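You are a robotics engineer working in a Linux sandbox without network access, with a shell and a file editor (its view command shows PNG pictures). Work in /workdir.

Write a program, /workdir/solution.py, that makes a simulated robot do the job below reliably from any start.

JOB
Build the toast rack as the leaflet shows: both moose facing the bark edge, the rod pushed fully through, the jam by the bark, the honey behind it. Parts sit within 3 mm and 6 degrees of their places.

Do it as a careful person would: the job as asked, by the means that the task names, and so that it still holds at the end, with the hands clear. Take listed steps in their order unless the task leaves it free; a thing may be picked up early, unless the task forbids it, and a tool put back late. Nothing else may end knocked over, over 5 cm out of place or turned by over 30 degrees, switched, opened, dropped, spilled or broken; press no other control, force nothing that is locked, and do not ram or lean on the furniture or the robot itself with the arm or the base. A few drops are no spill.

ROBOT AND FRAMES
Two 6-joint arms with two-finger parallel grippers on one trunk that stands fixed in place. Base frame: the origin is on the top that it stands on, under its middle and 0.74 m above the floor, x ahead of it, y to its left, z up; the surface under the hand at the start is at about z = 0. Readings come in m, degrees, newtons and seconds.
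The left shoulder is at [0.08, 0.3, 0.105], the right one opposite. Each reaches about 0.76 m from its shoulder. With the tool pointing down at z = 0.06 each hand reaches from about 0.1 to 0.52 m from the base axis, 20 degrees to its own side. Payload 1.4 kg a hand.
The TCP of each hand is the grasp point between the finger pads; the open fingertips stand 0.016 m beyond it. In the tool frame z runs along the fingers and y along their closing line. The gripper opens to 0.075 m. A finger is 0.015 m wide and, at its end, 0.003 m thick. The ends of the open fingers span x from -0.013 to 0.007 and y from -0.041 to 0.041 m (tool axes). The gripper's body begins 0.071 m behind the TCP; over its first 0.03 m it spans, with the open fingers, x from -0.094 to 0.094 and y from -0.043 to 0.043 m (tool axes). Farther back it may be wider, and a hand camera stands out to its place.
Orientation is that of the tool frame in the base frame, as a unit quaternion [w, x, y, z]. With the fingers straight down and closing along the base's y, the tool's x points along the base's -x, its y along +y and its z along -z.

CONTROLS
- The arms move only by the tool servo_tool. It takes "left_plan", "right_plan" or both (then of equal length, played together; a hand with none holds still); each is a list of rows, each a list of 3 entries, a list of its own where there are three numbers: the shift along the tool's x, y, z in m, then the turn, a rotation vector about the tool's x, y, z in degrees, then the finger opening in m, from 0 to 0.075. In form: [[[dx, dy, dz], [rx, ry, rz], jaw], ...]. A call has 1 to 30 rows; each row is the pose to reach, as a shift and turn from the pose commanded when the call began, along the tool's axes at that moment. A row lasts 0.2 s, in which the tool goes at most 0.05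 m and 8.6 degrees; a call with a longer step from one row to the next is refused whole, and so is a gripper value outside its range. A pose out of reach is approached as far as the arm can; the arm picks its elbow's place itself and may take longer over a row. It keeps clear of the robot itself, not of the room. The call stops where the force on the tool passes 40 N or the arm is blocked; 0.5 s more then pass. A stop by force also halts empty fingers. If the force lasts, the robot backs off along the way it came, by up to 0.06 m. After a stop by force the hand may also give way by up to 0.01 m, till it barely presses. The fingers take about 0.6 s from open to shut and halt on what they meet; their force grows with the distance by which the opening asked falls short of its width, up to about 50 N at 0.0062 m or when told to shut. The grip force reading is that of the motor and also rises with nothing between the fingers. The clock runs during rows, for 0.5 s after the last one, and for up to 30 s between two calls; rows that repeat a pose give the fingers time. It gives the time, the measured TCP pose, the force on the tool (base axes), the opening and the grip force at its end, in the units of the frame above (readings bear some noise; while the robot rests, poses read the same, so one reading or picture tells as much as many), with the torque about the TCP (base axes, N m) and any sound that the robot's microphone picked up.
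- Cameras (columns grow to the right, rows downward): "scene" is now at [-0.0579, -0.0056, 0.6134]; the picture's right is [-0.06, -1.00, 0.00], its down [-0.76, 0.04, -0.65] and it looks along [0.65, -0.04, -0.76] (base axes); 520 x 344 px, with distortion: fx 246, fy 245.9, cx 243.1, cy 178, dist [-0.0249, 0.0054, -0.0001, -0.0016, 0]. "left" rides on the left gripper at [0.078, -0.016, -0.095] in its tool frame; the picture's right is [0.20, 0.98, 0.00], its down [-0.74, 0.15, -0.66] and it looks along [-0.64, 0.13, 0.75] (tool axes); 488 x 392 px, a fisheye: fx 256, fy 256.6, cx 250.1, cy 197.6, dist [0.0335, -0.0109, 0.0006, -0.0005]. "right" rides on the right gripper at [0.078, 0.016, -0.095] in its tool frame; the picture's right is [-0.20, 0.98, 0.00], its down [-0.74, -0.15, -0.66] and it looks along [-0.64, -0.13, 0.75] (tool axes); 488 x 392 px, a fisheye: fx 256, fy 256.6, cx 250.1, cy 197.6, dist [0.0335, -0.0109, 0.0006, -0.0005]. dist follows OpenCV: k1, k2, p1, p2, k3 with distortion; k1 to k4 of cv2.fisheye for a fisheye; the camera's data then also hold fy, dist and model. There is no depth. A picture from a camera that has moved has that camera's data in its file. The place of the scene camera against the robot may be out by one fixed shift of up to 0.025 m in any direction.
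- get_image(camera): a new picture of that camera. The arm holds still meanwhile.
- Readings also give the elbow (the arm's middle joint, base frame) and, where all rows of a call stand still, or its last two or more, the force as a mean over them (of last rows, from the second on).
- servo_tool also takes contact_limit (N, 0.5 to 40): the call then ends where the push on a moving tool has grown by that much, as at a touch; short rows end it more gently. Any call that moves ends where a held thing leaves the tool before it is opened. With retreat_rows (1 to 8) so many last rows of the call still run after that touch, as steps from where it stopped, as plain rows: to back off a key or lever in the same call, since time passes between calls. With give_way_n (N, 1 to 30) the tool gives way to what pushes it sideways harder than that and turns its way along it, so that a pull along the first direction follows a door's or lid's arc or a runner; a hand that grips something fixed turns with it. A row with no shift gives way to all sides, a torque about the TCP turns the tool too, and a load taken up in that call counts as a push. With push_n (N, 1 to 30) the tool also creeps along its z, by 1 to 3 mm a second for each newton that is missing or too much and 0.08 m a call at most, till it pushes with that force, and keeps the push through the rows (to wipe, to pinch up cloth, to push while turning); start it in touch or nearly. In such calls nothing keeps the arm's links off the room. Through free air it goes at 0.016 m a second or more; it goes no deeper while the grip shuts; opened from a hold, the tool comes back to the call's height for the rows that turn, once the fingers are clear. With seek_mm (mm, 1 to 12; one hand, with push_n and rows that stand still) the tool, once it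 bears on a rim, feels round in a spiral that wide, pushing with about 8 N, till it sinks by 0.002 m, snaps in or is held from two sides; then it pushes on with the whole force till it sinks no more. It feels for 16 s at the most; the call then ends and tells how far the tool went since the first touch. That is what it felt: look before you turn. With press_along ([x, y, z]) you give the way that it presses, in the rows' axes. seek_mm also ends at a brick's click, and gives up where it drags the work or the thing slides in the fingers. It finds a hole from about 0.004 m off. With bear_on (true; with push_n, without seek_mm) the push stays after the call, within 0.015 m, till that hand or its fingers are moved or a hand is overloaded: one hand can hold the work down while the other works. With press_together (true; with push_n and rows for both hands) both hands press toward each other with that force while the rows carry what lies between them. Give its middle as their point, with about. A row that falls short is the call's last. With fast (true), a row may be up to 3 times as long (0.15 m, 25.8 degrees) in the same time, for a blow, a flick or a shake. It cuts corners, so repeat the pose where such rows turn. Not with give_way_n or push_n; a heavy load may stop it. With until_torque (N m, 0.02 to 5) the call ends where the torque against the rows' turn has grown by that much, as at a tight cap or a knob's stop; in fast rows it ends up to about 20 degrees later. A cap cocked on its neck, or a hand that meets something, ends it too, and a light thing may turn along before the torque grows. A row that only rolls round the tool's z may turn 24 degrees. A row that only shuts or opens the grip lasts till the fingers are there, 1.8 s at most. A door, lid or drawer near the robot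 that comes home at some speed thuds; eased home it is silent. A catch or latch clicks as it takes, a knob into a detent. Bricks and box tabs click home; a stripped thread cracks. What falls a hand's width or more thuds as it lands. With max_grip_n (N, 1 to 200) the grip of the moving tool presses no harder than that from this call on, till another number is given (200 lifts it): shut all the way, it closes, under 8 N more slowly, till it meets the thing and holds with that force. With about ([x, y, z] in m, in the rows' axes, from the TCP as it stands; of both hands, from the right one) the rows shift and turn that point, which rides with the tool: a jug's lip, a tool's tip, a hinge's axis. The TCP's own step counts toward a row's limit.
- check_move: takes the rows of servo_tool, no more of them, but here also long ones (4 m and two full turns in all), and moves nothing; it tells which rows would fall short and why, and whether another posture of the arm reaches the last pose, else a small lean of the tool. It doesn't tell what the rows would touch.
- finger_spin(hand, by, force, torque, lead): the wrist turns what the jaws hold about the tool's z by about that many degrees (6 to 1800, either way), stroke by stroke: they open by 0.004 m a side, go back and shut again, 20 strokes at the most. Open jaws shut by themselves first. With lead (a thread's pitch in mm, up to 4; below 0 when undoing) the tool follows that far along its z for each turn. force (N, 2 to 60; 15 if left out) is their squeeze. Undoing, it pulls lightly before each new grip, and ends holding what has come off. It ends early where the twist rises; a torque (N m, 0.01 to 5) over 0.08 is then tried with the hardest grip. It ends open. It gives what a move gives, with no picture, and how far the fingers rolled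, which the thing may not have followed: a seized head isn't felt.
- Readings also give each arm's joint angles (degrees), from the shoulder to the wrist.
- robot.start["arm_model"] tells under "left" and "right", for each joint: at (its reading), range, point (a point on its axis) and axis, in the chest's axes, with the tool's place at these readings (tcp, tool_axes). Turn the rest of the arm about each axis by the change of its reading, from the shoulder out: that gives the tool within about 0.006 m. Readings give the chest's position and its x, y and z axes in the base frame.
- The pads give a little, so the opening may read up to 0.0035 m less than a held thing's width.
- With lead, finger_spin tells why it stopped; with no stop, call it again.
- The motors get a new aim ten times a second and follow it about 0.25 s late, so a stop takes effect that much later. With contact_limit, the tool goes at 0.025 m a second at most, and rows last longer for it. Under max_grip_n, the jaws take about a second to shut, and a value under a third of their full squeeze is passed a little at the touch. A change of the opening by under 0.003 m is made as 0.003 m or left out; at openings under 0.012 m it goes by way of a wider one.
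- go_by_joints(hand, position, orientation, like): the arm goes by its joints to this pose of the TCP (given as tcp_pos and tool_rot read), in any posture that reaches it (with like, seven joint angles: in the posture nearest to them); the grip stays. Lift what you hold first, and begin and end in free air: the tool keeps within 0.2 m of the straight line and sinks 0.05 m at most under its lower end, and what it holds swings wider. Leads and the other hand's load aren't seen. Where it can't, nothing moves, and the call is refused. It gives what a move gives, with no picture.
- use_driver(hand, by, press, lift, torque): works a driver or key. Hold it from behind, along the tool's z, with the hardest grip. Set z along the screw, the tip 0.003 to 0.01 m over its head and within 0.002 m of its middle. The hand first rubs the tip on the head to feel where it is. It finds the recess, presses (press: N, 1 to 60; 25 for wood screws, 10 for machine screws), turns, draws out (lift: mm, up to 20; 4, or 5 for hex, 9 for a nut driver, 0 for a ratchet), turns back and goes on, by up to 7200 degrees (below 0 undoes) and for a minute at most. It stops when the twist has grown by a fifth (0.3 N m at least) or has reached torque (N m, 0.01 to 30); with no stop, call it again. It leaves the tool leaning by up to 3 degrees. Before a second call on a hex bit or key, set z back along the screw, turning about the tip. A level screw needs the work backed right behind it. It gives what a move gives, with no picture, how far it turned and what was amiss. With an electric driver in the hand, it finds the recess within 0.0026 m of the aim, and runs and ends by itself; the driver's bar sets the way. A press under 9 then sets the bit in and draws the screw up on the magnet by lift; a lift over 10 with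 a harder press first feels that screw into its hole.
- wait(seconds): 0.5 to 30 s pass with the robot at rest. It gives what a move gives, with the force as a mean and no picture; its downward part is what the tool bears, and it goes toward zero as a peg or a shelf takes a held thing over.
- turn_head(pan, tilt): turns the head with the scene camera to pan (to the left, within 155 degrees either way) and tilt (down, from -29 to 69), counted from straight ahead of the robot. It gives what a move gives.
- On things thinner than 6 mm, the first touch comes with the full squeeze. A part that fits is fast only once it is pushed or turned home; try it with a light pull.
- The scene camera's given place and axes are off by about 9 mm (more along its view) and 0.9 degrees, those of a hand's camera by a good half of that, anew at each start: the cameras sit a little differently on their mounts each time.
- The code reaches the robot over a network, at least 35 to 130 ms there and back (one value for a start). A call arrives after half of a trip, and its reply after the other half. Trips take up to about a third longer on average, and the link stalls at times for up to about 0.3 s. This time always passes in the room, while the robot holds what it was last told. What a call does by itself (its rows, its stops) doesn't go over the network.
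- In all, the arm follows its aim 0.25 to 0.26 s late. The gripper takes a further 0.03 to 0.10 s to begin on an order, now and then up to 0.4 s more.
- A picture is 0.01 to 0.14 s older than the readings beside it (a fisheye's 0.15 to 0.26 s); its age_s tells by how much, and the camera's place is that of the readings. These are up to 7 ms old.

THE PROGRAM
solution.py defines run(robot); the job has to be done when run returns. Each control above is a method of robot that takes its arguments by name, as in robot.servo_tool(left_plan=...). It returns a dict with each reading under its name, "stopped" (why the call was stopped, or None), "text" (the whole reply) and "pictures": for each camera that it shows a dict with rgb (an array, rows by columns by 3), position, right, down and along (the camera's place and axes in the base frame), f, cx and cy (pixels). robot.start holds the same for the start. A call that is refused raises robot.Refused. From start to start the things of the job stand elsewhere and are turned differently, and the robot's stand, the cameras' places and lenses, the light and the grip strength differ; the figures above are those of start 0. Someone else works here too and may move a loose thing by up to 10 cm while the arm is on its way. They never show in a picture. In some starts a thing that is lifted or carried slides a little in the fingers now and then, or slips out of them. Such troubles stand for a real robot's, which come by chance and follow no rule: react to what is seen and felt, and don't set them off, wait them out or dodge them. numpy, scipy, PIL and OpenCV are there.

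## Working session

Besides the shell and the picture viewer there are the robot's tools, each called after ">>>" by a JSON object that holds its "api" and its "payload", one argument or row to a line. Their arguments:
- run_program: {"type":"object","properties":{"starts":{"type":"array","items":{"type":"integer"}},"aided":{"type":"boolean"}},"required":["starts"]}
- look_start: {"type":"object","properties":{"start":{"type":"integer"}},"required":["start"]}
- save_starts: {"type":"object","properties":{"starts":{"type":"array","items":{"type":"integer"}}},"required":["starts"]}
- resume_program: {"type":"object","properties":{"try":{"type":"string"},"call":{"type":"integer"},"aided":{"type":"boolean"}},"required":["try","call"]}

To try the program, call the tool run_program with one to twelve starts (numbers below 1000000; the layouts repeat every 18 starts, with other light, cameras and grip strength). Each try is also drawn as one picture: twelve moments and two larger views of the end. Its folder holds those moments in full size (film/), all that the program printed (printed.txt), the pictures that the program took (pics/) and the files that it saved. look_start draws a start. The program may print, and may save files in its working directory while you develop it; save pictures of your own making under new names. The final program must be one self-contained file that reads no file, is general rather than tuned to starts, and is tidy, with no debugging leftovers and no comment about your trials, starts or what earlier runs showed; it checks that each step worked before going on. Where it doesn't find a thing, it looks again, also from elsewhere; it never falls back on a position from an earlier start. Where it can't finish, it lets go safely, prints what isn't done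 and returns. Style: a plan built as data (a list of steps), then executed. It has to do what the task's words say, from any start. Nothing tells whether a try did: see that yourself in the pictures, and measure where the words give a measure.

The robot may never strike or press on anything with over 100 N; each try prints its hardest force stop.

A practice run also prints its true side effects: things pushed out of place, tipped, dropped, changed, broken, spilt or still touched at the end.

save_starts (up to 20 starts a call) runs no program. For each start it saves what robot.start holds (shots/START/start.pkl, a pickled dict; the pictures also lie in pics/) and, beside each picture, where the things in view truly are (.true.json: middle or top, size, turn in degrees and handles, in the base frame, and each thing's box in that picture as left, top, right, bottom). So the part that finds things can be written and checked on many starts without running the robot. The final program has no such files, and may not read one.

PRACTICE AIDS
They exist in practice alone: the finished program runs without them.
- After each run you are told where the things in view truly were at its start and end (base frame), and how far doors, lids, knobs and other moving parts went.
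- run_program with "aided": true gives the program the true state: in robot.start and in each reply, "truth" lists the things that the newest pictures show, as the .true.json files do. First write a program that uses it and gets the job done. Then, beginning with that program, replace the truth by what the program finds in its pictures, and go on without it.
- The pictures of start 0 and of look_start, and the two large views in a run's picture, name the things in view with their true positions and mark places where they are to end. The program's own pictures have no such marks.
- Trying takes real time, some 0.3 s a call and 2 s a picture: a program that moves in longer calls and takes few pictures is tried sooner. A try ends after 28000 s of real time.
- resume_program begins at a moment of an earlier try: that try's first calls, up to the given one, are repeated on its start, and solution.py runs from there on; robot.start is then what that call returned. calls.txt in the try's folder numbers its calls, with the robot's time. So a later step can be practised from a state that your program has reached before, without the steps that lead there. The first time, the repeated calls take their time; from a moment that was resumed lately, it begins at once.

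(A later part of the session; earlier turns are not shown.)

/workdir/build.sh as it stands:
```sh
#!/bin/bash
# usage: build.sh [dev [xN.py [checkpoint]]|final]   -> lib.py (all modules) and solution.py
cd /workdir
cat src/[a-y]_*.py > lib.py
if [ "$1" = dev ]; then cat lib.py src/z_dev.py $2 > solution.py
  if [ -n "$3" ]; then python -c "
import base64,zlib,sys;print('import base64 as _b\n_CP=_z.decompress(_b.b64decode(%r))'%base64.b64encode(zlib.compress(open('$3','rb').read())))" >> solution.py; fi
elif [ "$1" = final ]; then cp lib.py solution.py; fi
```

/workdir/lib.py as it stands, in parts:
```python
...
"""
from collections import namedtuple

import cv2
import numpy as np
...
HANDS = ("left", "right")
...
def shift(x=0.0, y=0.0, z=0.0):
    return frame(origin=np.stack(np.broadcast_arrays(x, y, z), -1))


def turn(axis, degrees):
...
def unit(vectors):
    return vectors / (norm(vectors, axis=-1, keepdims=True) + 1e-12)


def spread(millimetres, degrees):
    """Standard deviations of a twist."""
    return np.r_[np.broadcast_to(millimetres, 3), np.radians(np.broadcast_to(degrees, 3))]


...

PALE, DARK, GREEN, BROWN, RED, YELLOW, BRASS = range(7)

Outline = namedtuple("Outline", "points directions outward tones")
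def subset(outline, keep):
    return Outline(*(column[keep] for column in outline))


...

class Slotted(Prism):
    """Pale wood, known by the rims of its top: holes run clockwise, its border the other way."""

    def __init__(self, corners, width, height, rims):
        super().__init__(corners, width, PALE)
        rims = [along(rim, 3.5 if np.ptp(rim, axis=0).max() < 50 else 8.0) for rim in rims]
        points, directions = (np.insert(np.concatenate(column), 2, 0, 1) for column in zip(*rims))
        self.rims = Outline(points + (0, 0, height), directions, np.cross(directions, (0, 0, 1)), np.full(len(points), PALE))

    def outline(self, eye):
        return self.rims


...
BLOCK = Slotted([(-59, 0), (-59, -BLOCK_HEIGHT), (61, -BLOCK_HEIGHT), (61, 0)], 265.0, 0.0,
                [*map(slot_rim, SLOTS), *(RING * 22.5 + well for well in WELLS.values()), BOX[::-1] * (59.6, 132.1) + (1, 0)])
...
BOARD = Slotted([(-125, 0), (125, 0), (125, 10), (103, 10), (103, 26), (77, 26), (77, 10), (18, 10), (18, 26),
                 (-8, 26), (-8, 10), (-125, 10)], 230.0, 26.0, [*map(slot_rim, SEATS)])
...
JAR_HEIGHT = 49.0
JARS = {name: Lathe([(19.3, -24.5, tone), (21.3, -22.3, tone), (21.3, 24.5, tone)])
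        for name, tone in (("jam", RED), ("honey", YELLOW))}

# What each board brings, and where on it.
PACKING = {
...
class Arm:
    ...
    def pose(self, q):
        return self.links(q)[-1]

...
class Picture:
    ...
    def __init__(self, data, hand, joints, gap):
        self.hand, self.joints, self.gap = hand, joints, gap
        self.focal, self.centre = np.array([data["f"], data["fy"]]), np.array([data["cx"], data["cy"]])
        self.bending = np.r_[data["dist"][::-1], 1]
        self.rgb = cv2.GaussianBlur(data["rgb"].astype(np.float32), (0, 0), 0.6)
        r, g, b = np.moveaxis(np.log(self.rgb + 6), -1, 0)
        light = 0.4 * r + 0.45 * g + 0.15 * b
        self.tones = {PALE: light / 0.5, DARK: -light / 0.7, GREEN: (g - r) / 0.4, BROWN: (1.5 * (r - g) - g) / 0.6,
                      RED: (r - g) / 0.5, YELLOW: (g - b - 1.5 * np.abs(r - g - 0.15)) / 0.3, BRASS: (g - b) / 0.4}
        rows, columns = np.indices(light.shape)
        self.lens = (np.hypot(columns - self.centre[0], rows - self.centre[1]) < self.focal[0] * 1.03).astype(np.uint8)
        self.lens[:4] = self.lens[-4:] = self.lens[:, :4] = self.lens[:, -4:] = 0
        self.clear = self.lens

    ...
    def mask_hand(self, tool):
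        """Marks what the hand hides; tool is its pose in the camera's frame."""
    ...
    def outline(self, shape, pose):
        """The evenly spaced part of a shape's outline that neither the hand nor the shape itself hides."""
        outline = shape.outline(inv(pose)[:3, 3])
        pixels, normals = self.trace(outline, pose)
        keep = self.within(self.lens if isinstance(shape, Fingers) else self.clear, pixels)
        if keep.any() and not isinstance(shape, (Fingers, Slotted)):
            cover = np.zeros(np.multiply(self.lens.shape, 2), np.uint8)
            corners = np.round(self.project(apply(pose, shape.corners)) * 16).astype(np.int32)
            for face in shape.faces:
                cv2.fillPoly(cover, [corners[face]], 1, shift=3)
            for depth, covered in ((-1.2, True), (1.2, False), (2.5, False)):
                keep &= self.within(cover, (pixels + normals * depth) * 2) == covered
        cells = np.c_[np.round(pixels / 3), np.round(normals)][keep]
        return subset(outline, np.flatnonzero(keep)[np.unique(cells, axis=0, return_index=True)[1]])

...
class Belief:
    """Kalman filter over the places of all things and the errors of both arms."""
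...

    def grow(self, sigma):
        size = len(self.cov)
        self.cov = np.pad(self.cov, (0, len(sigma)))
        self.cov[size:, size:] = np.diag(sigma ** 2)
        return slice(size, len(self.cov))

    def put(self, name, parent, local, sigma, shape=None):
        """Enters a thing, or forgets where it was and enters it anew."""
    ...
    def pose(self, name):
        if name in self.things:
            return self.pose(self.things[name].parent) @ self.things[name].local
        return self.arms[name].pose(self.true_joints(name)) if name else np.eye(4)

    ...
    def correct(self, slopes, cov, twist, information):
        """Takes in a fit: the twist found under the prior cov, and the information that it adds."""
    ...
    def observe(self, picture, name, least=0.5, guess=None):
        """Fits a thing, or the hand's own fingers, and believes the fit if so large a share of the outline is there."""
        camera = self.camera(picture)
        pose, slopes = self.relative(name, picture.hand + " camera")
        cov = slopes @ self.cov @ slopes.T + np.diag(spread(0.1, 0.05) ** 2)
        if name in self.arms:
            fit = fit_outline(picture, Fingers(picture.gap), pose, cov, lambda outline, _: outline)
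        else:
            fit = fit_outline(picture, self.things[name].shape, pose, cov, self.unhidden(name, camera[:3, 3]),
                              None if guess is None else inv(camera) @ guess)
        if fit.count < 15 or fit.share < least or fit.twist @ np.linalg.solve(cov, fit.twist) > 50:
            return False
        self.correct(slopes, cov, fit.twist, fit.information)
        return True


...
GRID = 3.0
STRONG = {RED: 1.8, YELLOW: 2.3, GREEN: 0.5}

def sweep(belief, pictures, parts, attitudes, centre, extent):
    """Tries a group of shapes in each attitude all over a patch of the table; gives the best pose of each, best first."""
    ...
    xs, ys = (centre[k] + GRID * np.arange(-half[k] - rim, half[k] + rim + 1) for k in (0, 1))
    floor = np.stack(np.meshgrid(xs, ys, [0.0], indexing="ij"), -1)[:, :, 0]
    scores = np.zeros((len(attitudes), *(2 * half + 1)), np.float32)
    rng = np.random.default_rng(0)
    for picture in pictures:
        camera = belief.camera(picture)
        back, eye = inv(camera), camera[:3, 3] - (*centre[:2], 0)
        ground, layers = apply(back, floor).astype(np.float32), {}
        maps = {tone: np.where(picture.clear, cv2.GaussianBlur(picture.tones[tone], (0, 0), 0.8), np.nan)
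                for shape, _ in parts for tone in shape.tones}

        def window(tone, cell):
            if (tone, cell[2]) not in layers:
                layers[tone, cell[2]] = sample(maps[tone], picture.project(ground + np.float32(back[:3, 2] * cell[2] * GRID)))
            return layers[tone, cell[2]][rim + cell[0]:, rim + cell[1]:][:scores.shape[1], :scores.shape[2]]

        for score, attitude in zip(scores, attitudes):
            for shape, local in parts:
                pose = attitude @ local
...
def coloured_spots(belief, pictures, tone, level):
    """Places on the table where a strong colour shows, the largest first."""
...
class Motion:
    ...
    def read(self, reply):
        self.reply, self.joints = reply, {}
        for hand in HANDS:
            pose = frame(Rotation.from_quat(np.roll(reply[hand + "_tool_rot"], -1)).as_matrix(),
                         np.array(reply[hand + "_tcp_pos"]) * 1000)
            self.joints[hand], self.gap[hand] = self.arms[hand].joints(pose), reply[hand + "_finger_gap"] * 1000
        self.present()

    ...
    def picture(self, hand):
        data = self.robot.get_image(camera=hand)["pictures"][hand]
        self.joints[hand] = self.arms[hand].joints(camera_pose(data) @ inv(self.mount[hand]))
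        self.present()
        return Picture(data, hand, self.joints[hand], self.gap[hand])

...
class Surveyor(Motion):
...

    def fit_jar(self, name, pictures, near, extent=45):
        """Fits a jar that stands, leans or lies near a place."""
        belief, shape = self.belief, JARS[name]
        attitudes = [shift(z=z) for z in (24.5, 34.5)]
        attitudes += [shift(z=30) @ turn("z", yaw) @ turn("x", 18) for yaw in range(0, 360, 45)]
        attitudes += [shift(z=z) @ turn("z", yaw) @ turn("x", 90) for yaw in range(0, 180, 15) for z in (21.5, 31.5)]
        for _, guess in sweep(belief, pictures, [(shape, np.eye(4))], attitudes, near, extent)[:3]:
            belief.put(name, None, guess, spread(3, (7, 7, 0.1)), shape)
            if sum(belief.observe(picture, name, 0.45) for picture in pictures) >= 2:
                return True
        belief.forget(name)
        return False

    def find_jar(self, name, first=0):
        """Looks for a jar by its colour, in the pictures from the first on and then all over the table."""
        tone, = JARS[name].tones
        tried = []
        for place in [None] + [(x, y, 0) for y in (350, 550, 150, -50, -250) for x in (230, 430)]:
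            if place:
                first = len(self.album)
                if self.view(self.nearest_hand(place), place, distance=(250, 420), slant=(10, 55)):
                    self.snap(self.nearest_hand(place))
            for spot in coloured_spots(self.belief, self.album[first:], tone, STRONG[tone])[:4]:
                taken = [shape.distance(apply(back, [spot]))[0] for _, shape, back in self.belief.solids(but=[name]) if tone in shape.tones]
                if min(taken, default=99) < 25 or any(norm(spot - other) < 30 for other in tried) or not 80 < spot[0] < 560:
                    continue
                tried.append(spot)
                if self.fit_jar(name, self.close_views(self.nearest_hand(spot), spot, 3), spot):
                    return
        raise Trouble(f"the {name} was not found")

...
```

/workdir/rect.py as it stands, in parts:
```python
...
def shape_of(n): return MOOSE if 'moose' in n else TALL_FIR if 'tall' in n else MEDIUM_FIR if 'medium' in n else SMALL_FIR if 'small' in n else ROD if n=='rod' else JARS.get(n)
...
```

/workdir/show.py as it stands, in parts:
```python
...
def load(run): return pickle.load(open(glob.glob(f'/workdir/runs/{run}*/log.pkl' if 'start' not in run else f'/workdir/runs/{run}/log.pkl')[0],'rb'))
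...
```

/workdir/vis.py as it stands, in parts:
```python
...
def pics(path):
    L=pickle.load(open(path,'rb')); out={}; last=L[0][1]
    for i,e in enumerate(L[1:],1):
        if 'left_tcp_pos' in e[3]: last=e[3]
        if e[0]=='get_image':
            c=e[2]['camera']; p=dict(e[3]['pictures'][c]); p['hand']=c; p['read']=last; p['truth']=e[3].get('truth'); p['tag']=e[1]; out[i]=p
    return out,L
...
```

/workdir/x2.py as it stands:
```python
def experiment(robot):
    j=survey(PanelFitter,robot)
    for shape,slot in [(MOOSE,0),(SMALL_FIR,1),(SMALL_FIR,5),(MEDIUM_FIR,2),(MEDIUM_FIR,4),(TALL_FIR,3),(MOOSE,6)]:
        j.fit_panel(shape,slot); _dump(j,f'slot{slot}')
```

View /workdir/v/a.png

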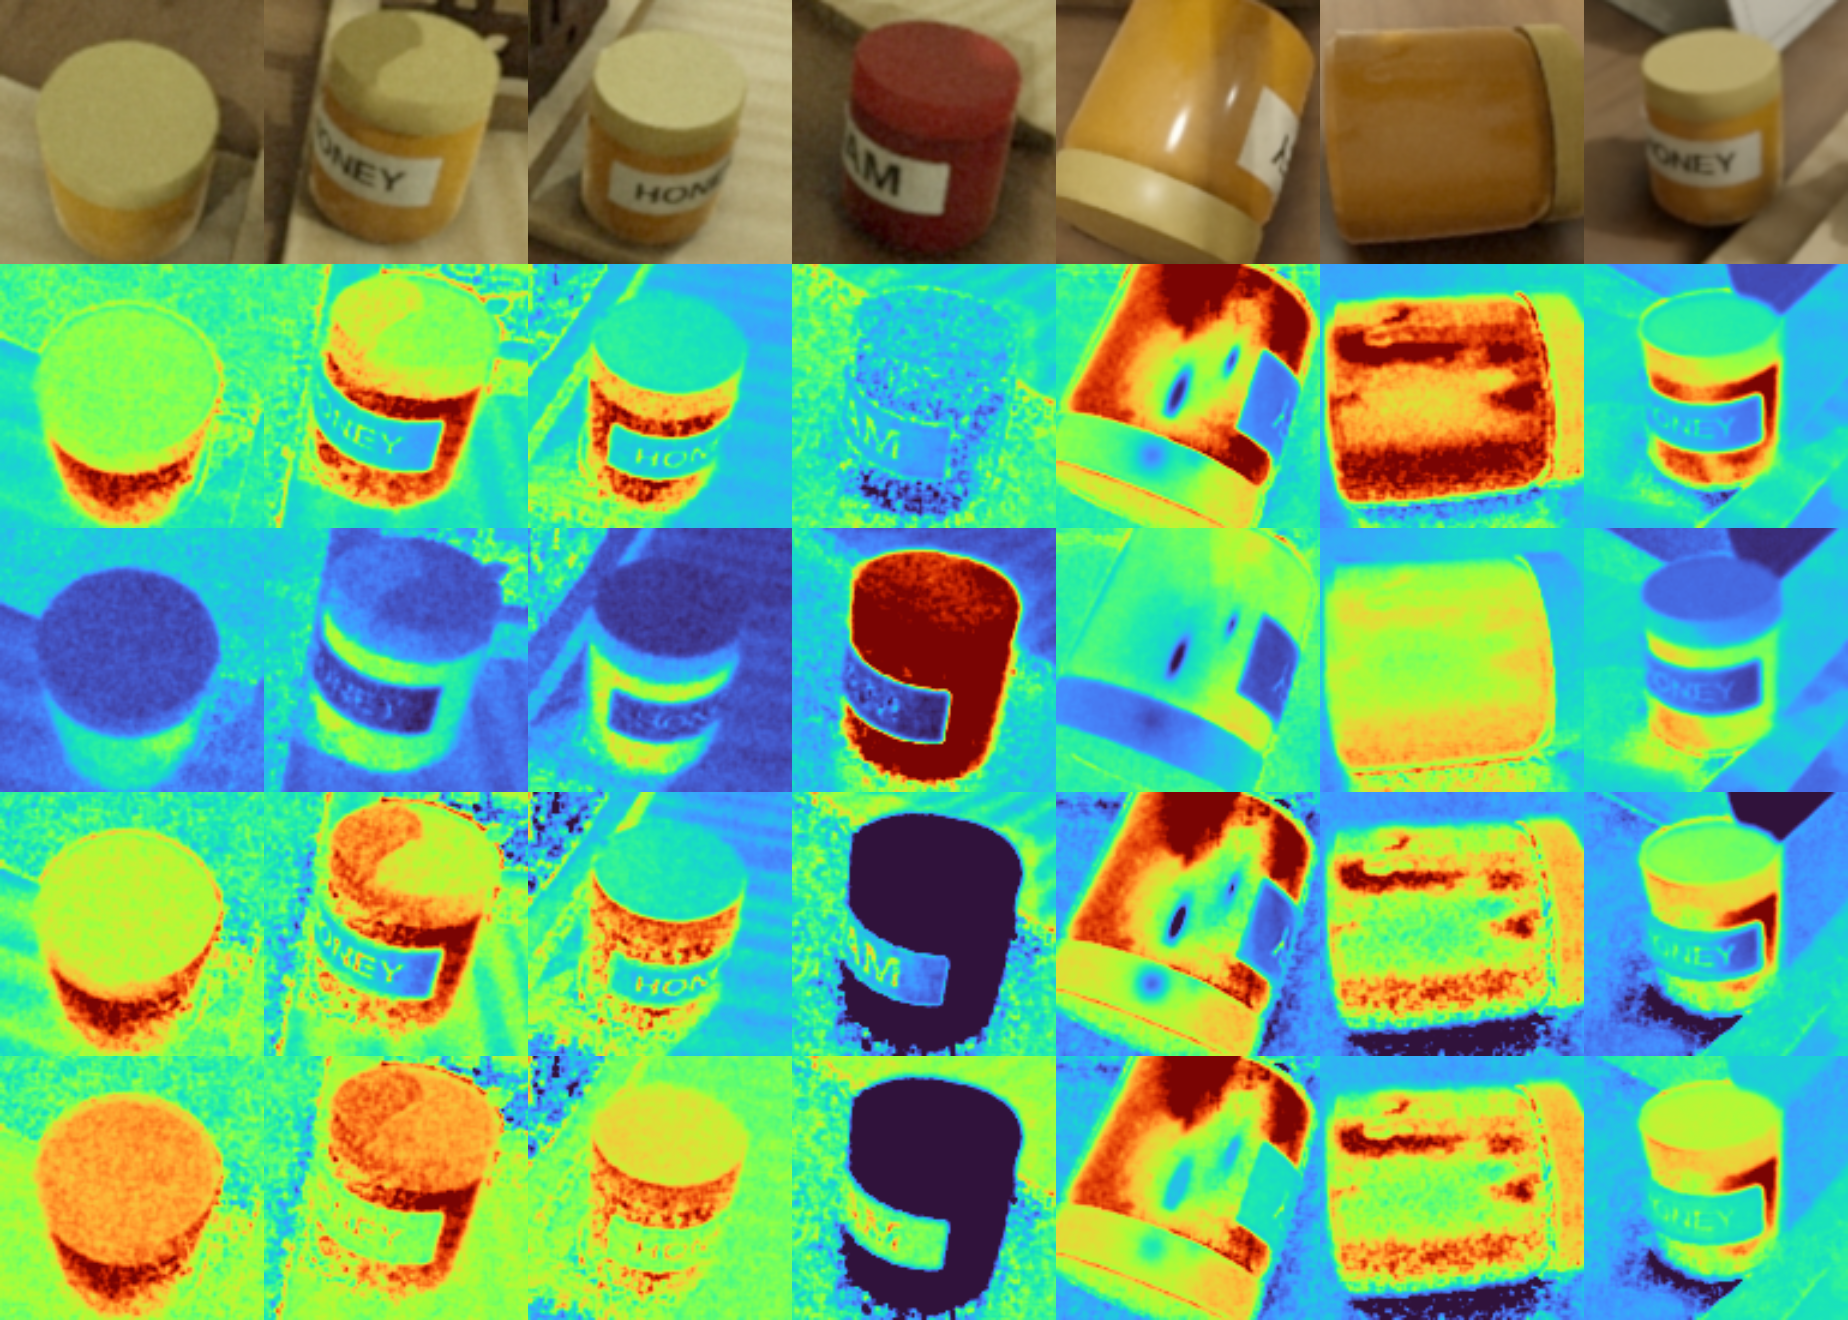

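```bash
cd /workdir; python - <<'EOF'
p='src/a_kit.py'; s=open(p).read()
s=s.replace("PALE, DARK, GREEN, BROWN, RED, YELLOW, BRASS = range(7)","PALE, DARK, GREEN, BROWN, RED, YELLOW, AMBER = range(7)").replace("BRASS","AMBER")
s=s.replace('''class Slotted(Prism):''','''class Jar(Lathe):
    """A jar, known by its outline and by the seam under its lid, where a tone falls off upward or downward."""

    def __init__(self, body, lid, seam, sense):
        super().__init__([(19.3, -24.5, body), (21.3, -22.3, body), (21.3, 15.5, lid), (21.3, 24.5, lid)])
        self.faces, self.colour = (), body
        ring = np.c_[np.cos(np.arange(48) * np.pi / 24), np.sin(np.arange(48) * np.pi / 24), np.zeros(48)]
        self.seam = Outline(ring * 21.2 + (0, 0, 15.3), np.cross(ring, (0, 0, 1)), np.tile((0, 0, sense), (48, 1)), np.full(48, seam))

    def outline(self, eye):
        facing = (unit(eye - self.seam.points) * self.seam.points * (1, 1, 0)).sum(1) > 5
        return Outline(*map(np.concatenate, zip(super().outline(eye), subset(self.seam, facing))))


class Slotted(Prism):''')
s=s.replace('''        self.rims = Outline(points + (0, 0, height)''','''        self.faces = ()
        self.rims = Outline(points + (0, 0, height)''')
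a=s.index("JARS = {name: Lathe"); b=s.index("# What each board brings")
s=s[:a]+'JARS = {"jam": Jar(RED, RED, PALE, -1), "honey": Jar(AMBER, YELLOW, RED, 1)}\n\n'+s[b:]
open(p,'w').write(s)
p='src/c_see.py'; s=open(p).read()
s=s.replace("if keep.any() and not isinstance(shape, (Fingers, Slotted)):","if keep.any() and shape.faces:")
s=s.replace("YELLOW: (g - b - 1.5 * np.abs(r - g - 0.15)) / 0.3, BRASS: (g - b) / 0.4}","YELLOW: (g - b - 1.5 * (r - g)) / 0.25, AMBER: (g - b) / 0.4}")
open(p,'w').write(s)
p='src/e_find.py'; s=open(p).read()
s=s.replace("YELLOW: 2.3","AMBER: 2.6")
s=s.replace('''        maps = {tone: np.where(picture.clear, cv2.GaussianBlur(picture.tones[tone], (0, 0), 0.8), np.nan)
                for shape, _ in parts for tone in shape.tones}
''','''        maps = {tone: np.where(picture.clear, cv2.GaussianBlur(image, (0, 0), 0.8), np.nan) for tone, image in picture.tones.items()}
''')
open(p,'w').write(s)
p='src/d_belief.py'; s=open(p).read()
s=s.replace('''    def grow(self''','''    def copy(self):
        twin = copy(self)
        twin.cov, twin.joints = self.cov.copy(), dict(self.joints)
        twin.errors = {hand: errors.copy() for hand, errors in self.errors.items()}
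        twin.things = {name: copy(thing) for name, thing in self.things.items()}
        return twin

    def grow(self''')
s=s.replace('''and believes the fit if so large a share of the outline is there."""''','''and gives the share of the outline found, or 0 if it is not believed."""''')
s=s.replace('''            return False
        self.correct(slopes, cov, fit.twist, fit.information)
        return True''','''            return 0.0
        self.correct(slopes, cov, fit.twist, fit.information)
        return fit.share''')
open(p,'w').write(s)
p='src/a_kit.py'; s=open(p).read()
s=s.replace("from collections import namedtuple\n","from collections import namedtuple\nfrom copy import copy\n")
open(p,'w').write(s)
p='src/g_look.py'; s=open(p).read()
a=s.index("    def fit_jar("); b=s.index("    def find_jar(")
s=s[:a]+'''    def fit_jar(self, name, pictures, near, extent=45):
        """Fits a jar that stands, leans or lies near a place."""
        shape = JARS[name]
        standing = [shift(z=z) for z in (24.5, 34.5)]
        leaning = [shift(z=30) @ turn("z", yaw) @ turn("x", 18) for yaw in range(0, 360, 30)]
        lying = [shift(z=z) @ turn("z", yaw) @ turn("x", 90) for yaw in range(0, 360, 15) for z in (21.5, 31.5)]
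        best = 0.5, None
        for attitudes, sigma, bonus in ((standing, (1, 1), 0.04), (leaning, (5, 5), 0), (lying, (1.5, 6), 0)):
            for _, guess in sweep(self.belief, pictures, [(shape, np.eye(4))], attitudes, near, extent)[:2]:
                trial = self.belief.copy()
                trial.put(name, None, guess, spread(2.5, (*sigma, 0.1)), shape)
                shares = sorted(trial.observe(picture, name, 0.4) for picture in pictures)[-3:]
                if len(shares) > 1 and shares[-2]:
                    best = max(best, (np.mean(shares) + bonus, trial), key=lambda entry: entry[0])
        if best[1]:
            vars(self.belief).update(vars(best[1]))
        self.present()
        return bool(best[1])

'''+s[b:]
s=s.replace("        tone, = JARS[name].tones\n","        tone = JARS[name].colour\n")
open(p,'w').write(s)
EOF
./build.sh; cat > jartest.py <<'EOF'
from rect import *
import lib,time
class B(Belief):
    def camera(s,p):
        s.put(p.hand+' camera',None,p.cam,spread(.8,.3)); p.mask_hand(inv(p.cam)@p.tool); return p.cam
class J(Surveyor):
    def __init__(s): pass
    def present(s): pass
def truth_of(D,name):
    for e in D['log']:
        for t in e[2].get('truth') or []:
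            if name in t['name']: return t
for run in sys.argv[1:]:
    D=load(run)
    for name in JARS:
        E=[e for e in D['ev'] if e['kind']=='fit' and e['name']==name]
        if not E: continue
        n0=E[0]['n']; pics={}
        for e in E:
            if e['n']==n0: pics[e['pic']]=e
        b=B({}); P=E[0]['poses']
        for k,v in P.items():
            sh=BLOCK if k=='block' else BOARD if 'board' in k else None if 'camera' in k or k in HANDS or k==name else shape_of(k)
            if sh: b.put(k,None,v,spread(.1,.1),sh)
        ps=[]
        for n in pics:
            e=[e for e in D['ev'] if e['kind']=='fit' and e['pic']==n and e['name']!=name] or [pics[n]]; e=e[-1]
            p=picture(D,e); p.cam=e['poses'][e['hand']+' camera']; p.tool=e['poses'][e['hand']]; ps.append(p)
        j=J(); j.belief=b; near=P[name][:3,3]; log=[]; ob=Belief.observe
        def o(s,*a,**k): r=ob(s,*a,**k); log.append(round(float(r),2)); return r
        Belief.observe=o; t=time.process_time(); ok=j.fit_jar(name,ps,near); Belief.observe=ob; T=truth_of(D,name)
        print(run,name,ok,b.pose(name)[:3,3] if ok else '',b.pose(name)[:3,2]*100 if ok else '','T',T and (T['centre'],T['tilt']),round(time.process_time()-t,1),'spots',[len(coloured_spots(b,[p],JARS[name].colour,STRONG[JARS[name].colour])) for p in ps]); print('    ',[tuple(log[k:k+len(ps)]) for k in range(0,len(log),len(ps))])
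EOF
python jartest.py 010 009_start1 009_start16 008_start1 008_start16 007_start0 007_start2
```

```text
010 jam True [175.6 190.3  25.1] [  0.8  -1.  100. ] T ([0.177, 0.186, 0.025], 0) 0.9 spots [2, 1, 1]
     [(0.86, 0.78, 0.89), (0.81, 0.8, 0.9), (0.54, 0.43, 0.69), (0.76, 0.82, 0.87), (0.0, 0.0, 0.0), (0.0, 0.0, 0.0)]
010 honey True [293.3 387.6  33.2] [  2.2   1.1 100. ] T ([0.299, 0.381, 0.035], 0) 1.0 spots [1, 1, 1]
     [(0.82, 0.55, 0.57), (0.8, 0.51, 0.59), (0.7, 0.0, 0.0), (0.79, 0.5, 0.61), (0.0, 0.0, 0.0), (0.0, 0.0, 0.0)]
009_start1 jam True [205.5 424.5  34.1] [ -2.5  -1.3 100. ] T ([0.222, 0.419, 0.035], 0) 0.9 spots [1, 1, 1]
     [(0.88, 0.65, 0.68), (0.83, 0.66, 0.67), (0.93, 0.61, 0.62), (0.86, 0.68, 0.67), (0.0, 0.0, 0.0), (0.0, 0.0, 0.4)]
009_start1 honey True [417.5 430.6  28.5] [29.4 -2.2 95.5] T ([0.434, 0.419, 0.029], 16) 0.9 spots [1, 1, 1]
     [(0.0, 0.0, 0.0), (0.0, 0.0, 0.0), (0.76, 0.7, 0.69), (0.79, 0.69, 0.68), (0.48, 0.0, 0.0), (0.0, 0.43, 0.0)]
009_start16 jam True [291.8 369.   33.6] [ -1.6  -0.  100. ] T ([0.298, 0.361, 0.035], 0) 0.9 spots [1, 1, 1]
     [(0.75, 0.67, 0.56), (0.76, 0.75, 0.61), (0.84, 0.73, 0.61), (0.61, 0.8, 0.0), (0.0, 0.0, 0.0), (0.0, 0.0, 0.0)]
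009_start16 honey True [163.8 198.   23.6] [-99.6   9.1  -1.6] T ([0.172, 0.194, 0.022], 90) 1.0 spots [1, 3, 1]
     [(0.0, 0.0, 0.0), (0.0, 0.0, 0.0), (0.0, 0.0, 0.0), (0.0, 0.0, 0.0), (0.77, 0.82, 0.82), (0.75, 0.8, 0.82)]
008_start1 jam False   T None 0.7 spots [1, 1, 1]
     [(0.0, 0.0, 0.0), (0.0, 0.0, 0.0), (0.0, 0.0, 0.0), (0.0, 0.0, 0.0), (0.0, 0.0, 0.0), (0.0, 0.0, 0.0)]
```

```bash
cd /workdir; python show.py 008_start1 list 60 200 | grep -E "jam" | head -12; ./build.sh dev x2.py
```

```text
64 p58 l jam NO 8 0.14 m1 [-0.4  1.8 -1.   2.4 -2.9  0.1]
64 p61 l jam NO 5 0.08 m2 [ 1.1  2.1  2.  -6.7 -1.4  0.1]
64 p64 l jam NO 7 0.13 m2 [-1.8 -1.3 -0.9 -7.5  5.3 -0. ]
64 p58 l jam NO 18 0.34 m21 [-11.2  -3.    2.5  -2.2  23.2  -0.1]
64 p61 l jam NO 6 0.10 m20 [  4.5 -11.4   8.7   8.2 -12.6   0.5]
64 p64 l jam NO 6 0.12 m1 [ 0.6 -2.1 -0.7 -1.5  2.7  0.1]
64 p58 l jam NO 12 0.18 m9 [  3.1  -6.2   0.4 -16.4  -5.2   0.2]
64 p61 l jam NO 10 0.16 m5 [-0.1 -1.8  3.5 14.2 -1.3  0. ]
64 p64 l jam NO 7 0.11 m3 [-0.2 -3.3  1.5 -8.9 -2.4  0.1]
76 p70 l jam NO 10 0.16 m1 [0.7 1.6 1.  4.3 2.8 0. ]
76 p73 l jam NO 8 0.14 m1 [ 0.9 -0.3 -2.2 -2.1  3.6 -0. ]
76 p76 l jam NO 6 0.10 m3 [-3.5 -3.1 -0.8 -7.3  2.4 -0.1]
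```

>>> {"api": "run_program", "payload": {
  "starts": [0],
  "aided": true
}}

```text
start 0: the program ran to its end; ended at 364 s after 204 calls; force stops 1, the hardest at 45 N; side effects: toast small5 is still touched; toast moose0 is still touched; picture: runs/011_start0/film.png
truly, at the start (base frame, m): slotted maple block middle [0.34, -0.002, 0.017], turned -85.0 degrees; moose end panel middle [0.346, 0.351, 0.065], turned -87.0 degrees; small fir divider middle [0.34, -0.219, 0.058], turned -86.0 degrees; medium fir divider middle [0.425, -0.214, 0.068], turned -86.0 degrees; tall fir divider middle [0.437, 0.24, 0.078], turned -87.0 degrees; medium fir divider middle [0.432, -0.33, 0.068], turned -86.0 degrees; small fir divider middle [0.347, -0.335, 0.058], turned -86.0 degrees; moose end panel middle [0.352, 0.236, 0.065], turned -87.0 degrees; brass tie rod middle [0.244, -0.284, 0.027], turned -86.0 degrees; mini jam jar middle [0.177, 0.186, 0.025], turned -101.0 degrees; mini honey jar middle [0.299, 0.381, 0.035], turned -130.0 degrees; moose parts board middle [0.344, 0.293, 0.013], turned -87.0 degrees; fir parts board middle [0.339, -0.278, 0.014], turned -86.0 degrees; leaflet middle [0.597, 0.001, 0.133], turned -91.0 degrees; cracker pack middle [0.28, -0.637, 0.011], turned -88.0 degrees; marshmallow pack middle [0.18, -0.653, 0.012], turned -94.0 degrees
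truly, at the end (base frame, m): slotted maple block middle [0.438, -0.223, 0.041], turned 9.0 degrees; moose end panel middle [0.387, -0.231, 0.097], turned 99.0 degrees; small fir divider middle [0.523, -0.208, 0.09], turned 99.0 degrees; medium fir divider middle [0.55, -0.249, 0.009], turned -85.0 degrees; tall fir divider middle [0.437, 0.24, 0.078], turned -87.0 degrees; medium fir divider middle [0.527, -0.365, 0.029], turned 99.0 degrees; small fir divider middle [0.406, -0.225, 0.094], turned 99.0 degrees; moose end panel middle [0.352, 0.236, 0.065], turned -87.0 degrees; brass tie rod middle [0.284, -0.281, 0.027], turned -97.0 degrees; mini jam jar middle [0.177, 0.186, 0.025], turned -101.0 degrees; mini honey jar middle [0.299, 0.381, 0.035], turned -130.0 degrees; fir parts board middle [0.378, -0.294, 0.014], turned -97.0 degrees; moose parts board middle [0.344, 0.293, 0.013], turned -87.0 degrees; leaflet middle [0.63, 0.003, 0.133], turned -83.0 degrees; cracker pack middle [0.28, -0.637, 0.011], turned -88.0 degrees
Traceback (most recent call last):
  File "solution.py", line 1380, in run
    try: (globals().get('experiment') or _run)(_Rec(robot))
         ~~~~~~~~~~~~~~~~~~~~~~~~~~~~~~~~~~~~~^^^^^^^^^^^^^
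  File "solution.py", line 1406, in experiment
    j.fit_panel(shape,slot); _dump(j,f'slot{slot}')
    ~~~~~~~~~~~^^^^^^^^^^^^
  File "solution.py", line 1335, in fit_panel
    self.take(hand, name, grip, PANEL)
    ~~~~~~~~~^^^^^^^^^^^^^^^^^^^^^^^^^
  File "solution.py", line 1222, in take
    raise Trouble(f"the fingers missed the {name}")
<run_path>.Trouble: the fingers missed the first medium fir

cpu 15 calls 205
```

```bash
cd /workdir; python show.py 011 notes; sed -n 86,200p runs/011_start0/calls.txt | cut -c1-150 | grep -v -E "wait|get_image"
```

```text
86 # plan first moose 1.0 [('left', array([ 0.,  0., 49.]), 20, 'block')]
100 # hover [-1.3 -0.5  5.6  0.   0.4 -0.2]
103 # hover [ 0.4 -0.5  1.8  0.   0.2 -0.2]
104 # seek [ 1.2  0.3 -2.6 -0.3 -2.4  0.1]
106 # seen [ 3.   0.4 -0.7 -0.3 -2.6  0.1]
110 # placed first moose ['first moose'] [-0.   0.6 -0.1  0.1  0.2  0.6]
110 # plan second small fir 0.73 [('right', array([ 0.,  0., 70.]), 15, 'block')]
125 # hover [ 1.4 -0.9  4.2 -0.5 -0.6  0.1]
128 # hover [-1.   1.   3.2 -0.   0.2  0.2]
131 # hover [-0.1  0.   3.3 -0.1  0.3  0.1]
132 # seek [-0.3  1.5 -1.7 -0.3 -0.9  0.2]
134 # seen [ 1.1  0.6  0.1 -0.3 -0.8  0.1]
138 # placed second small fir ['second small fir'] [ 0.1 -0.3  0.1  0.   0.1  0.1]
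138 # plan first small fir 1.0 [('right', array([ 0.,  0., 46.]), 15, 'block')]
152 # hover [-0.4  1.9  6.7 -0.1 -0.5  0.3]
155 # hover [ 0.8 -0.5  3.3  0.2 -0.5  0.2]
158 # hover [ 0.5 -0.4  2.4 -0.  -0.2 -0.2]
159 # seek [ 0.5 -0.2  1.7 -0.1 -0.3 -0.5]
161 # seen [ 0.5  0.3  2.8 -0.1 -0.2 -0.4]
165 # placed first small fir ['first small fir'] [ 0.3 -1.4  0.3 -1.1  0.4 -2. ]
165 # plan second medium fir 0.78 [('right', array([ 0.,  0., 58.]), 25, 'block')]
174 # STOP stopped in row 8 (right hand): the held thing left the tool; the commanded pose is now the measured one []
180 # hover [-0.5 -1.3  5.8 -0.3 -0.   0. ]
183 # hover [-0.3 -0.2  3.5 -0.  -0.1  0.1]
184 # STOP stopped in row 3 (right hand): it sank and bears again, or is held from two sides; the commanded pose is now the measured one []
184 # seek [ -2.7  -0.8 -50.8  -0.5  -1.   -0.1]
186 # seen [ -2.2  -0.3 -49.7  -0.4  -1.1  -0.1]
190 # placed second medium fir [] [ 0.  0.  0.  0. -0.  0.]
190 # plan first medium fir 0.93 [('right', array([ 0.,  0., 58.]), 30, 'block')]
194 # STOP stopped in row 6 (right hand): the force on the tool passed its limit at 45 N (the readings are from after the stop); the commanded pose is now the measured one []
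87 150.1 s servo_tool
90 153.9 s servo_tool
93 156.5 s servo_tool
94 158.5 s servo_tool
95 164.3 s servo_tool
98 167.0 s servo_tool
101 169.5 s servo_tool
104 189.1 s servo_tool
107 191.4 s servo_tool
108 194.2 s servo_tool
111 198.6 s servo_tool
112 201.7 s servo_tool
115 205.0 s servo_tool
118 207.7 s servo_tool
119 209.7 s servo_tool
120 215.6 s servo_tool
123 218.4 s servo_tool
126 220.9 s servo_tool
129 223.4 s servo_tool
132 242.7 s servo_tool
135 245.3 s servo_tool
136 247.5 s servo_tool
139 252.9 s servo_tool
142 256.7 s servo_tool
145 259.2 s servo_tool
146 261.2 s servo_tool
147 265.2 s servo_tool
150 267.9 s servo_tool
153 270.8 s servo_tool
156 273.5 s servo_tool
159 292.9 s servo_tool
162 295.4 s servo_tool
163 297.9 s servo_tool
166 303.5 s servo_tool
169 307.1 s servo_tool
172 309.6 s servo_tool
173 311.7 s servo_tool
174 314.6 s servo_tool
175 317.6 s servo_tool
178 320.2 s servo_tool
181 322.8 s servo_tool
184 332.8 s servo_tool
187 340.0 s servo_tool
188 342.4 s servo_tool
191 349.9 s servo_tool
194 352.9 s servo_tool
197 356.8 s servo_tool
200 359.7 s servo_tool
```

View /workdir/runs/011_start0/film.png

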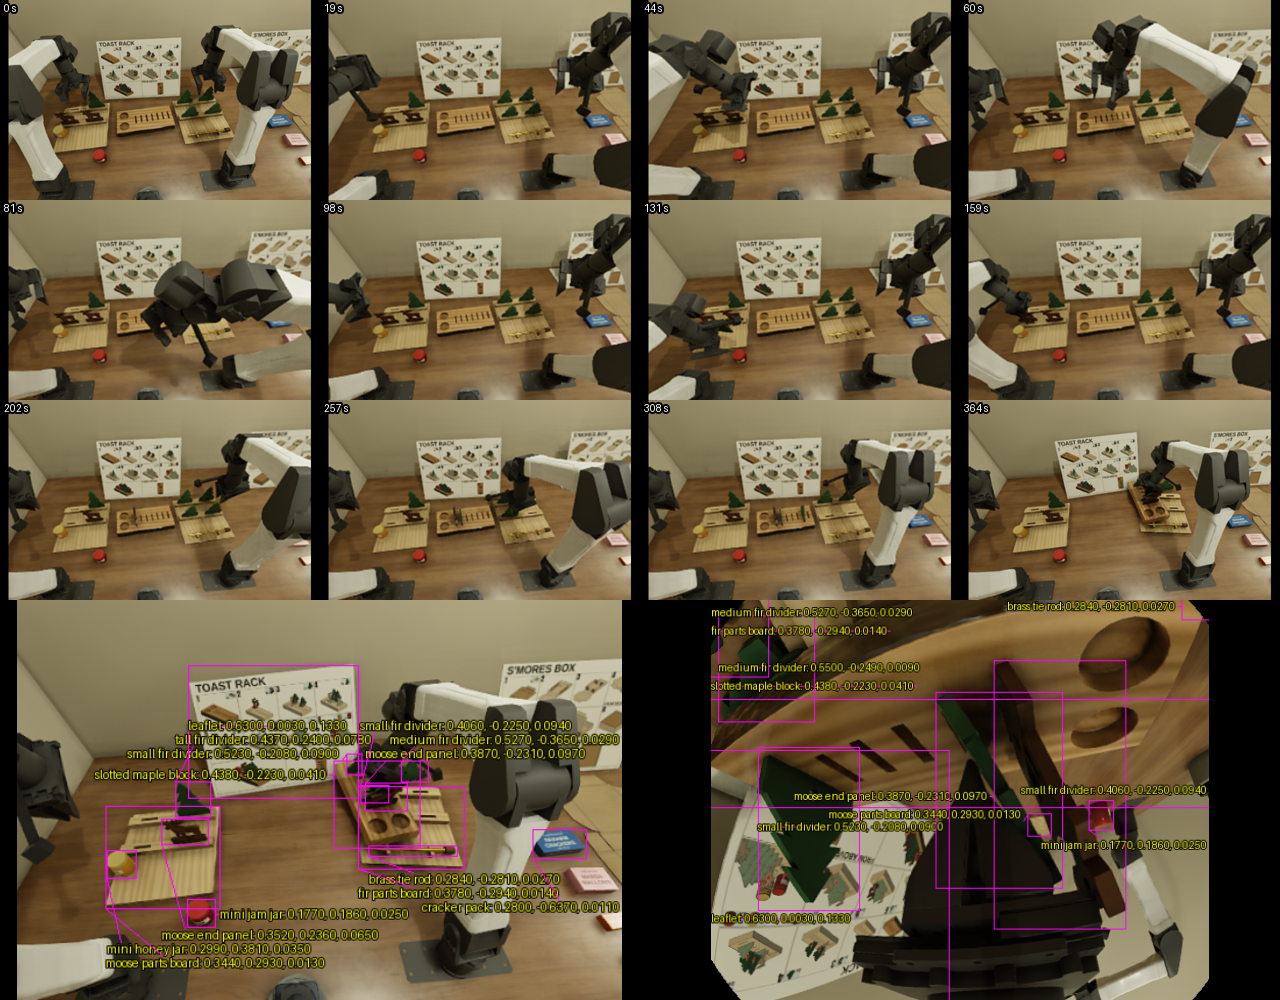

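```bash
cd /workdir; cat > calls.py <<'EOF'
from show import *
D=load(sys.argv[1]); a,b=map(int,sys.argv[2:4]); key=sys.argv[4] if len(sys.argv)>4 else None
for n in range(a,min(b+1,len(D['log']))):
    name,k,r=D['log'][n]; h='left' if 'left_plan' in k else 'right' if 'right_plan' in k else None
    if h: print(n,f"{r['time']:.1f}",h[0],len(k[h+'_plan']),np.array(k[h+'_plan'][-1][0])*1000,round(k[h+'_plan'][-1][2]*1000),{a:b for a,b in k.items() if 'plan' not in a and a!='press_along'},'tcp',np.array(r[h+'_tcp_pos'])*1000,'F',r[h+'_ft_force'],'gap',r[h+'_finger_gap'],r[h+'_finger_force'],(r['stopped'] or '')[:90],[f'{a}:{b}' for a,b in r.items() if not a.startswith(('left_','right_','chest','head')) and a not in('time','text','stopped','pictures','truth')])
    elif name=='get_image' and key: print(n,'   ',[(t['centre'],t['yaw'],t['tilt']) for t in r.get('truth',[]) if key in t['name']])
EOF
python calls.py 011 93 108 moose; python calls.py 011 156 180 medium;  python show.py 011 pics 100 106 168 171 177 180
```

```text
93 156.5 l 2 [0 0 0] 0 {} tcp [347.6 351.3  77.4] F [-0.3, -0.2, 0.4] gap 0.0052 50.0  ["left joints allow a turn about the tool's z of:[10.0, -230.0]"]
94 158.5 l 7 [ -7.7   0.6 -18.4] 0 {} tcp [348.2 351.5  97. ] F [-0.1, -0.5, -0.9] gap 0.0052 50.3  ["left joints allow a turn about the tool's z of:[10.0, -230.0]"]
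95 164.3 l 23 [-296.2  -27.   102.8] 0 {} tcp [331.3  38.5 116. ] F [-1.7, 2.8, -0.7] gap 0.0052 50.0  ["left joints allow a turn about the tool's z of:[170.0, -70.0]"]
97     [([0.336, 0.041, 0.103], 4.0, 1), ([0.352, 0.236, 0.065], -87.0, 0), ([0.344, 0.293, 0.013], -87.0, 0)]
98 167.0 l 4 [ 2.1 -1.3 10.3] 0 {} tcp [333.   36.9 105.9] F [0.5, -2.0, -0.6] gap 0.0052 49.7  ["left joints allow a turn about the tool's z of:[170.0, -70.0]"]
100     [([0.336, 0.039, 0.092], 5.0, 0), ([0.352, 0.236, 0.065], -87.0, 0), ([0.344, 0.293, 0.013], -87.0, 0)]
101 169.5 l 3 [-0.   0.7  2.7] 0 {} tcp [334.2  36.7 102.4] F [0.6, -1.1, -0.3] gap 0.0052 49.7  ["left joints allow a turn about the tool's z of:[170.0, -70.0]"]
103     [([0.338, 0.039, 0.088], 5.0, 0), ([0.352, 0.236, 0.065], -87.0, 0), ([0.344, 0.293, 0.013], -87.0, 0)]
104 189.1 l 3 [0 0 0] 0 {'push_n': 10, 'seek_mm': 3} tcp [333.1  37.5  84.6] F [-1.9, 0.6, 6.2] gap 0.0052 50.0  ["left joints allow a turn about the tool's z of:[170.0, -70.0]", 'the left tool went since the first touch:[-0.0003, 0.0008, -0.0006]']
106     [([0.337, 0.04, 0.073], 5.0, 0), ([0.352, 0.236, 0.065], -87.0, 0), ([0.344, 0.293, 0.013], -87.0, 0)]
107 191.4 l 2 [0 0 0] 13 {} tcp [326.5  37.8  79.2] F [-0.6, 1.1, -0.6] gap 0.0129 0.2  ["left joints allow a turn about the tool's z of:[170.0, -70.0]"]
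108 194.2 l 11 [-26.1  -3.  -75.4] 13 {} tcp [325.7  38.6 158.9] F [-0.9, 0.5, -1.1] gap 0.0129 0.0  ["left joints allow a turn about the tool's z of:[170.0, -70.0]"]
156 273.5 r 3 [0.3 0.6 0.2] 0 {} tcp [352.3 -94.6  98.8] F [-0.6, -0.6, -0.3] gap 0.0052 50.7  ["right joints allow a turn about the tool's z of:[80.0, -160.0]"]
158     [([0.425, -0.214, 0.068], -86.0, 0), ([0.432, -0.33, 0.068], -86.0, 0)]
159 292.9 r 3 [0 0 0] 0 {'push_n': 10, 'seek_mm': 3} tcp [352.3 -94.1  84.2] F [-3.3, -0.6, 10.6] gap 0.0052 49.7  ["right joints allow a turn about the tool's z of:[80.0, -160.0]", 'the right tool went since the first touch:[0.0005, 0.0007, 0.0001]']
161     [([0.425, -0.214, 0.068], -86.0, 0), ([0.432, -0.33, 0.068], -86.0, 0)]
162 295.4 r 2 [0 0 0] 13 {} tcp [352.9 -93.9  79.8] F [-0.1, -0.6, 0.5] gap 0.0133 0.0  ["right joints allow a turn about the tool's z of:[80.0, -160.0]"]
163 297.9 r 9 [  2.6   0.  -64.5] 13 {} tcp [339.9 -94.5 141.8] F [-0.2, -0.5, 0.3] gap 0.0133 0.0  ["right joints allow a turn about the tool's z of:[80.0, -160.0]"]
165     [([0.425, -0.214, 0.068], -86.0, 0), ([0.432, -0.33, 0.068], -86.0, 0)]
166 303.5 r 16 [ -76.6 -194.1   39.4] 32 {} tcp [ 428.7 -284.3  113.9] F [1.4, 0.2, 0.6] gap 0.0322 0.0  ["right joints allow a turn about the tool's z of:[20.0, -220.0]"]
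168     [([0.425, -0.214, 0.068], -86.0, 0), ([0.432, -0.33, 0.068], -86.0, 0)]
169 307.1 r 8 [-30.3   5.1  47.3] 32 {} tcp [ 432.7 -330.3   82.4] F [1.2, 0.5, 1.3] gap 0.0322 0.1  ["right joints allow a turn about the tool's z of:[20.0, -210.0]"]
171     [([0.425, -0.214, 0.068], -86.0, 0), ([0.432, -0.33, 0.068], -86.0, 0)]
172 309.6 r 2 [0 0 0] 0 {} tcp [ 433.6 -330.5   82.2] F [-0.2, -0.3, 0.4] gap 0.0052 49.7  ["right joints allow a turn about the tool's z of:[20.0, -210.0]"]
173 311.7 r 7 [ -8.   -0.3 -18.2] 0 {} tcp [ 434.  -331.2  101.3] F [-1.3, 0.2, -0.6] gap 0.0052 50.3  ["right joints allow a turn about the tool's z of:[20.0, -210.0]"]
174 314.6 r 19 [ 281.5  -88.4 -142.2] 0 {} tcp [ 488.3 -203.3  153.9] F [0.5, 1.2, 0.3] gap 0.0 36.4 stopped in row 8 (right hand): the held thing left the tool; the commanded pose is now the ["right joints allow a turn about the tool's z of:[30.0, -210.0]", 'stopped in row 8 (right hand):the held thing left the tool; the commanded pose is now the measured one']
175 317.6 r 12 [217.3 -60.6 -76.9] 0 {} tcp [344.8 -16.6 119.6] F [2.0, 2.1, 1.0] gap 0.0 35.8  ["right joints allow a turn about the tool's z of:[70.0, -170.0]"]
177     [([0.425, -0.214, 0.068], -86.0, 0), ([0.524, -0.364, 0.029], 109.0, 113)]
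178 320.2 r 3 [ 5.6 -0.2  8.2] 0 {} tcp [342.3 -17.5 109.2] F [-1.1, -0.5, -0.6] gap 0.0 36.6  ["right joints allow a turn about the tool's z of:[70.0, -170.0]"]
180     [([0.425, -0.214, 0.068], -86.0, 0), ([0.524, -0.364, 0.029], 109.0, 113)]
```

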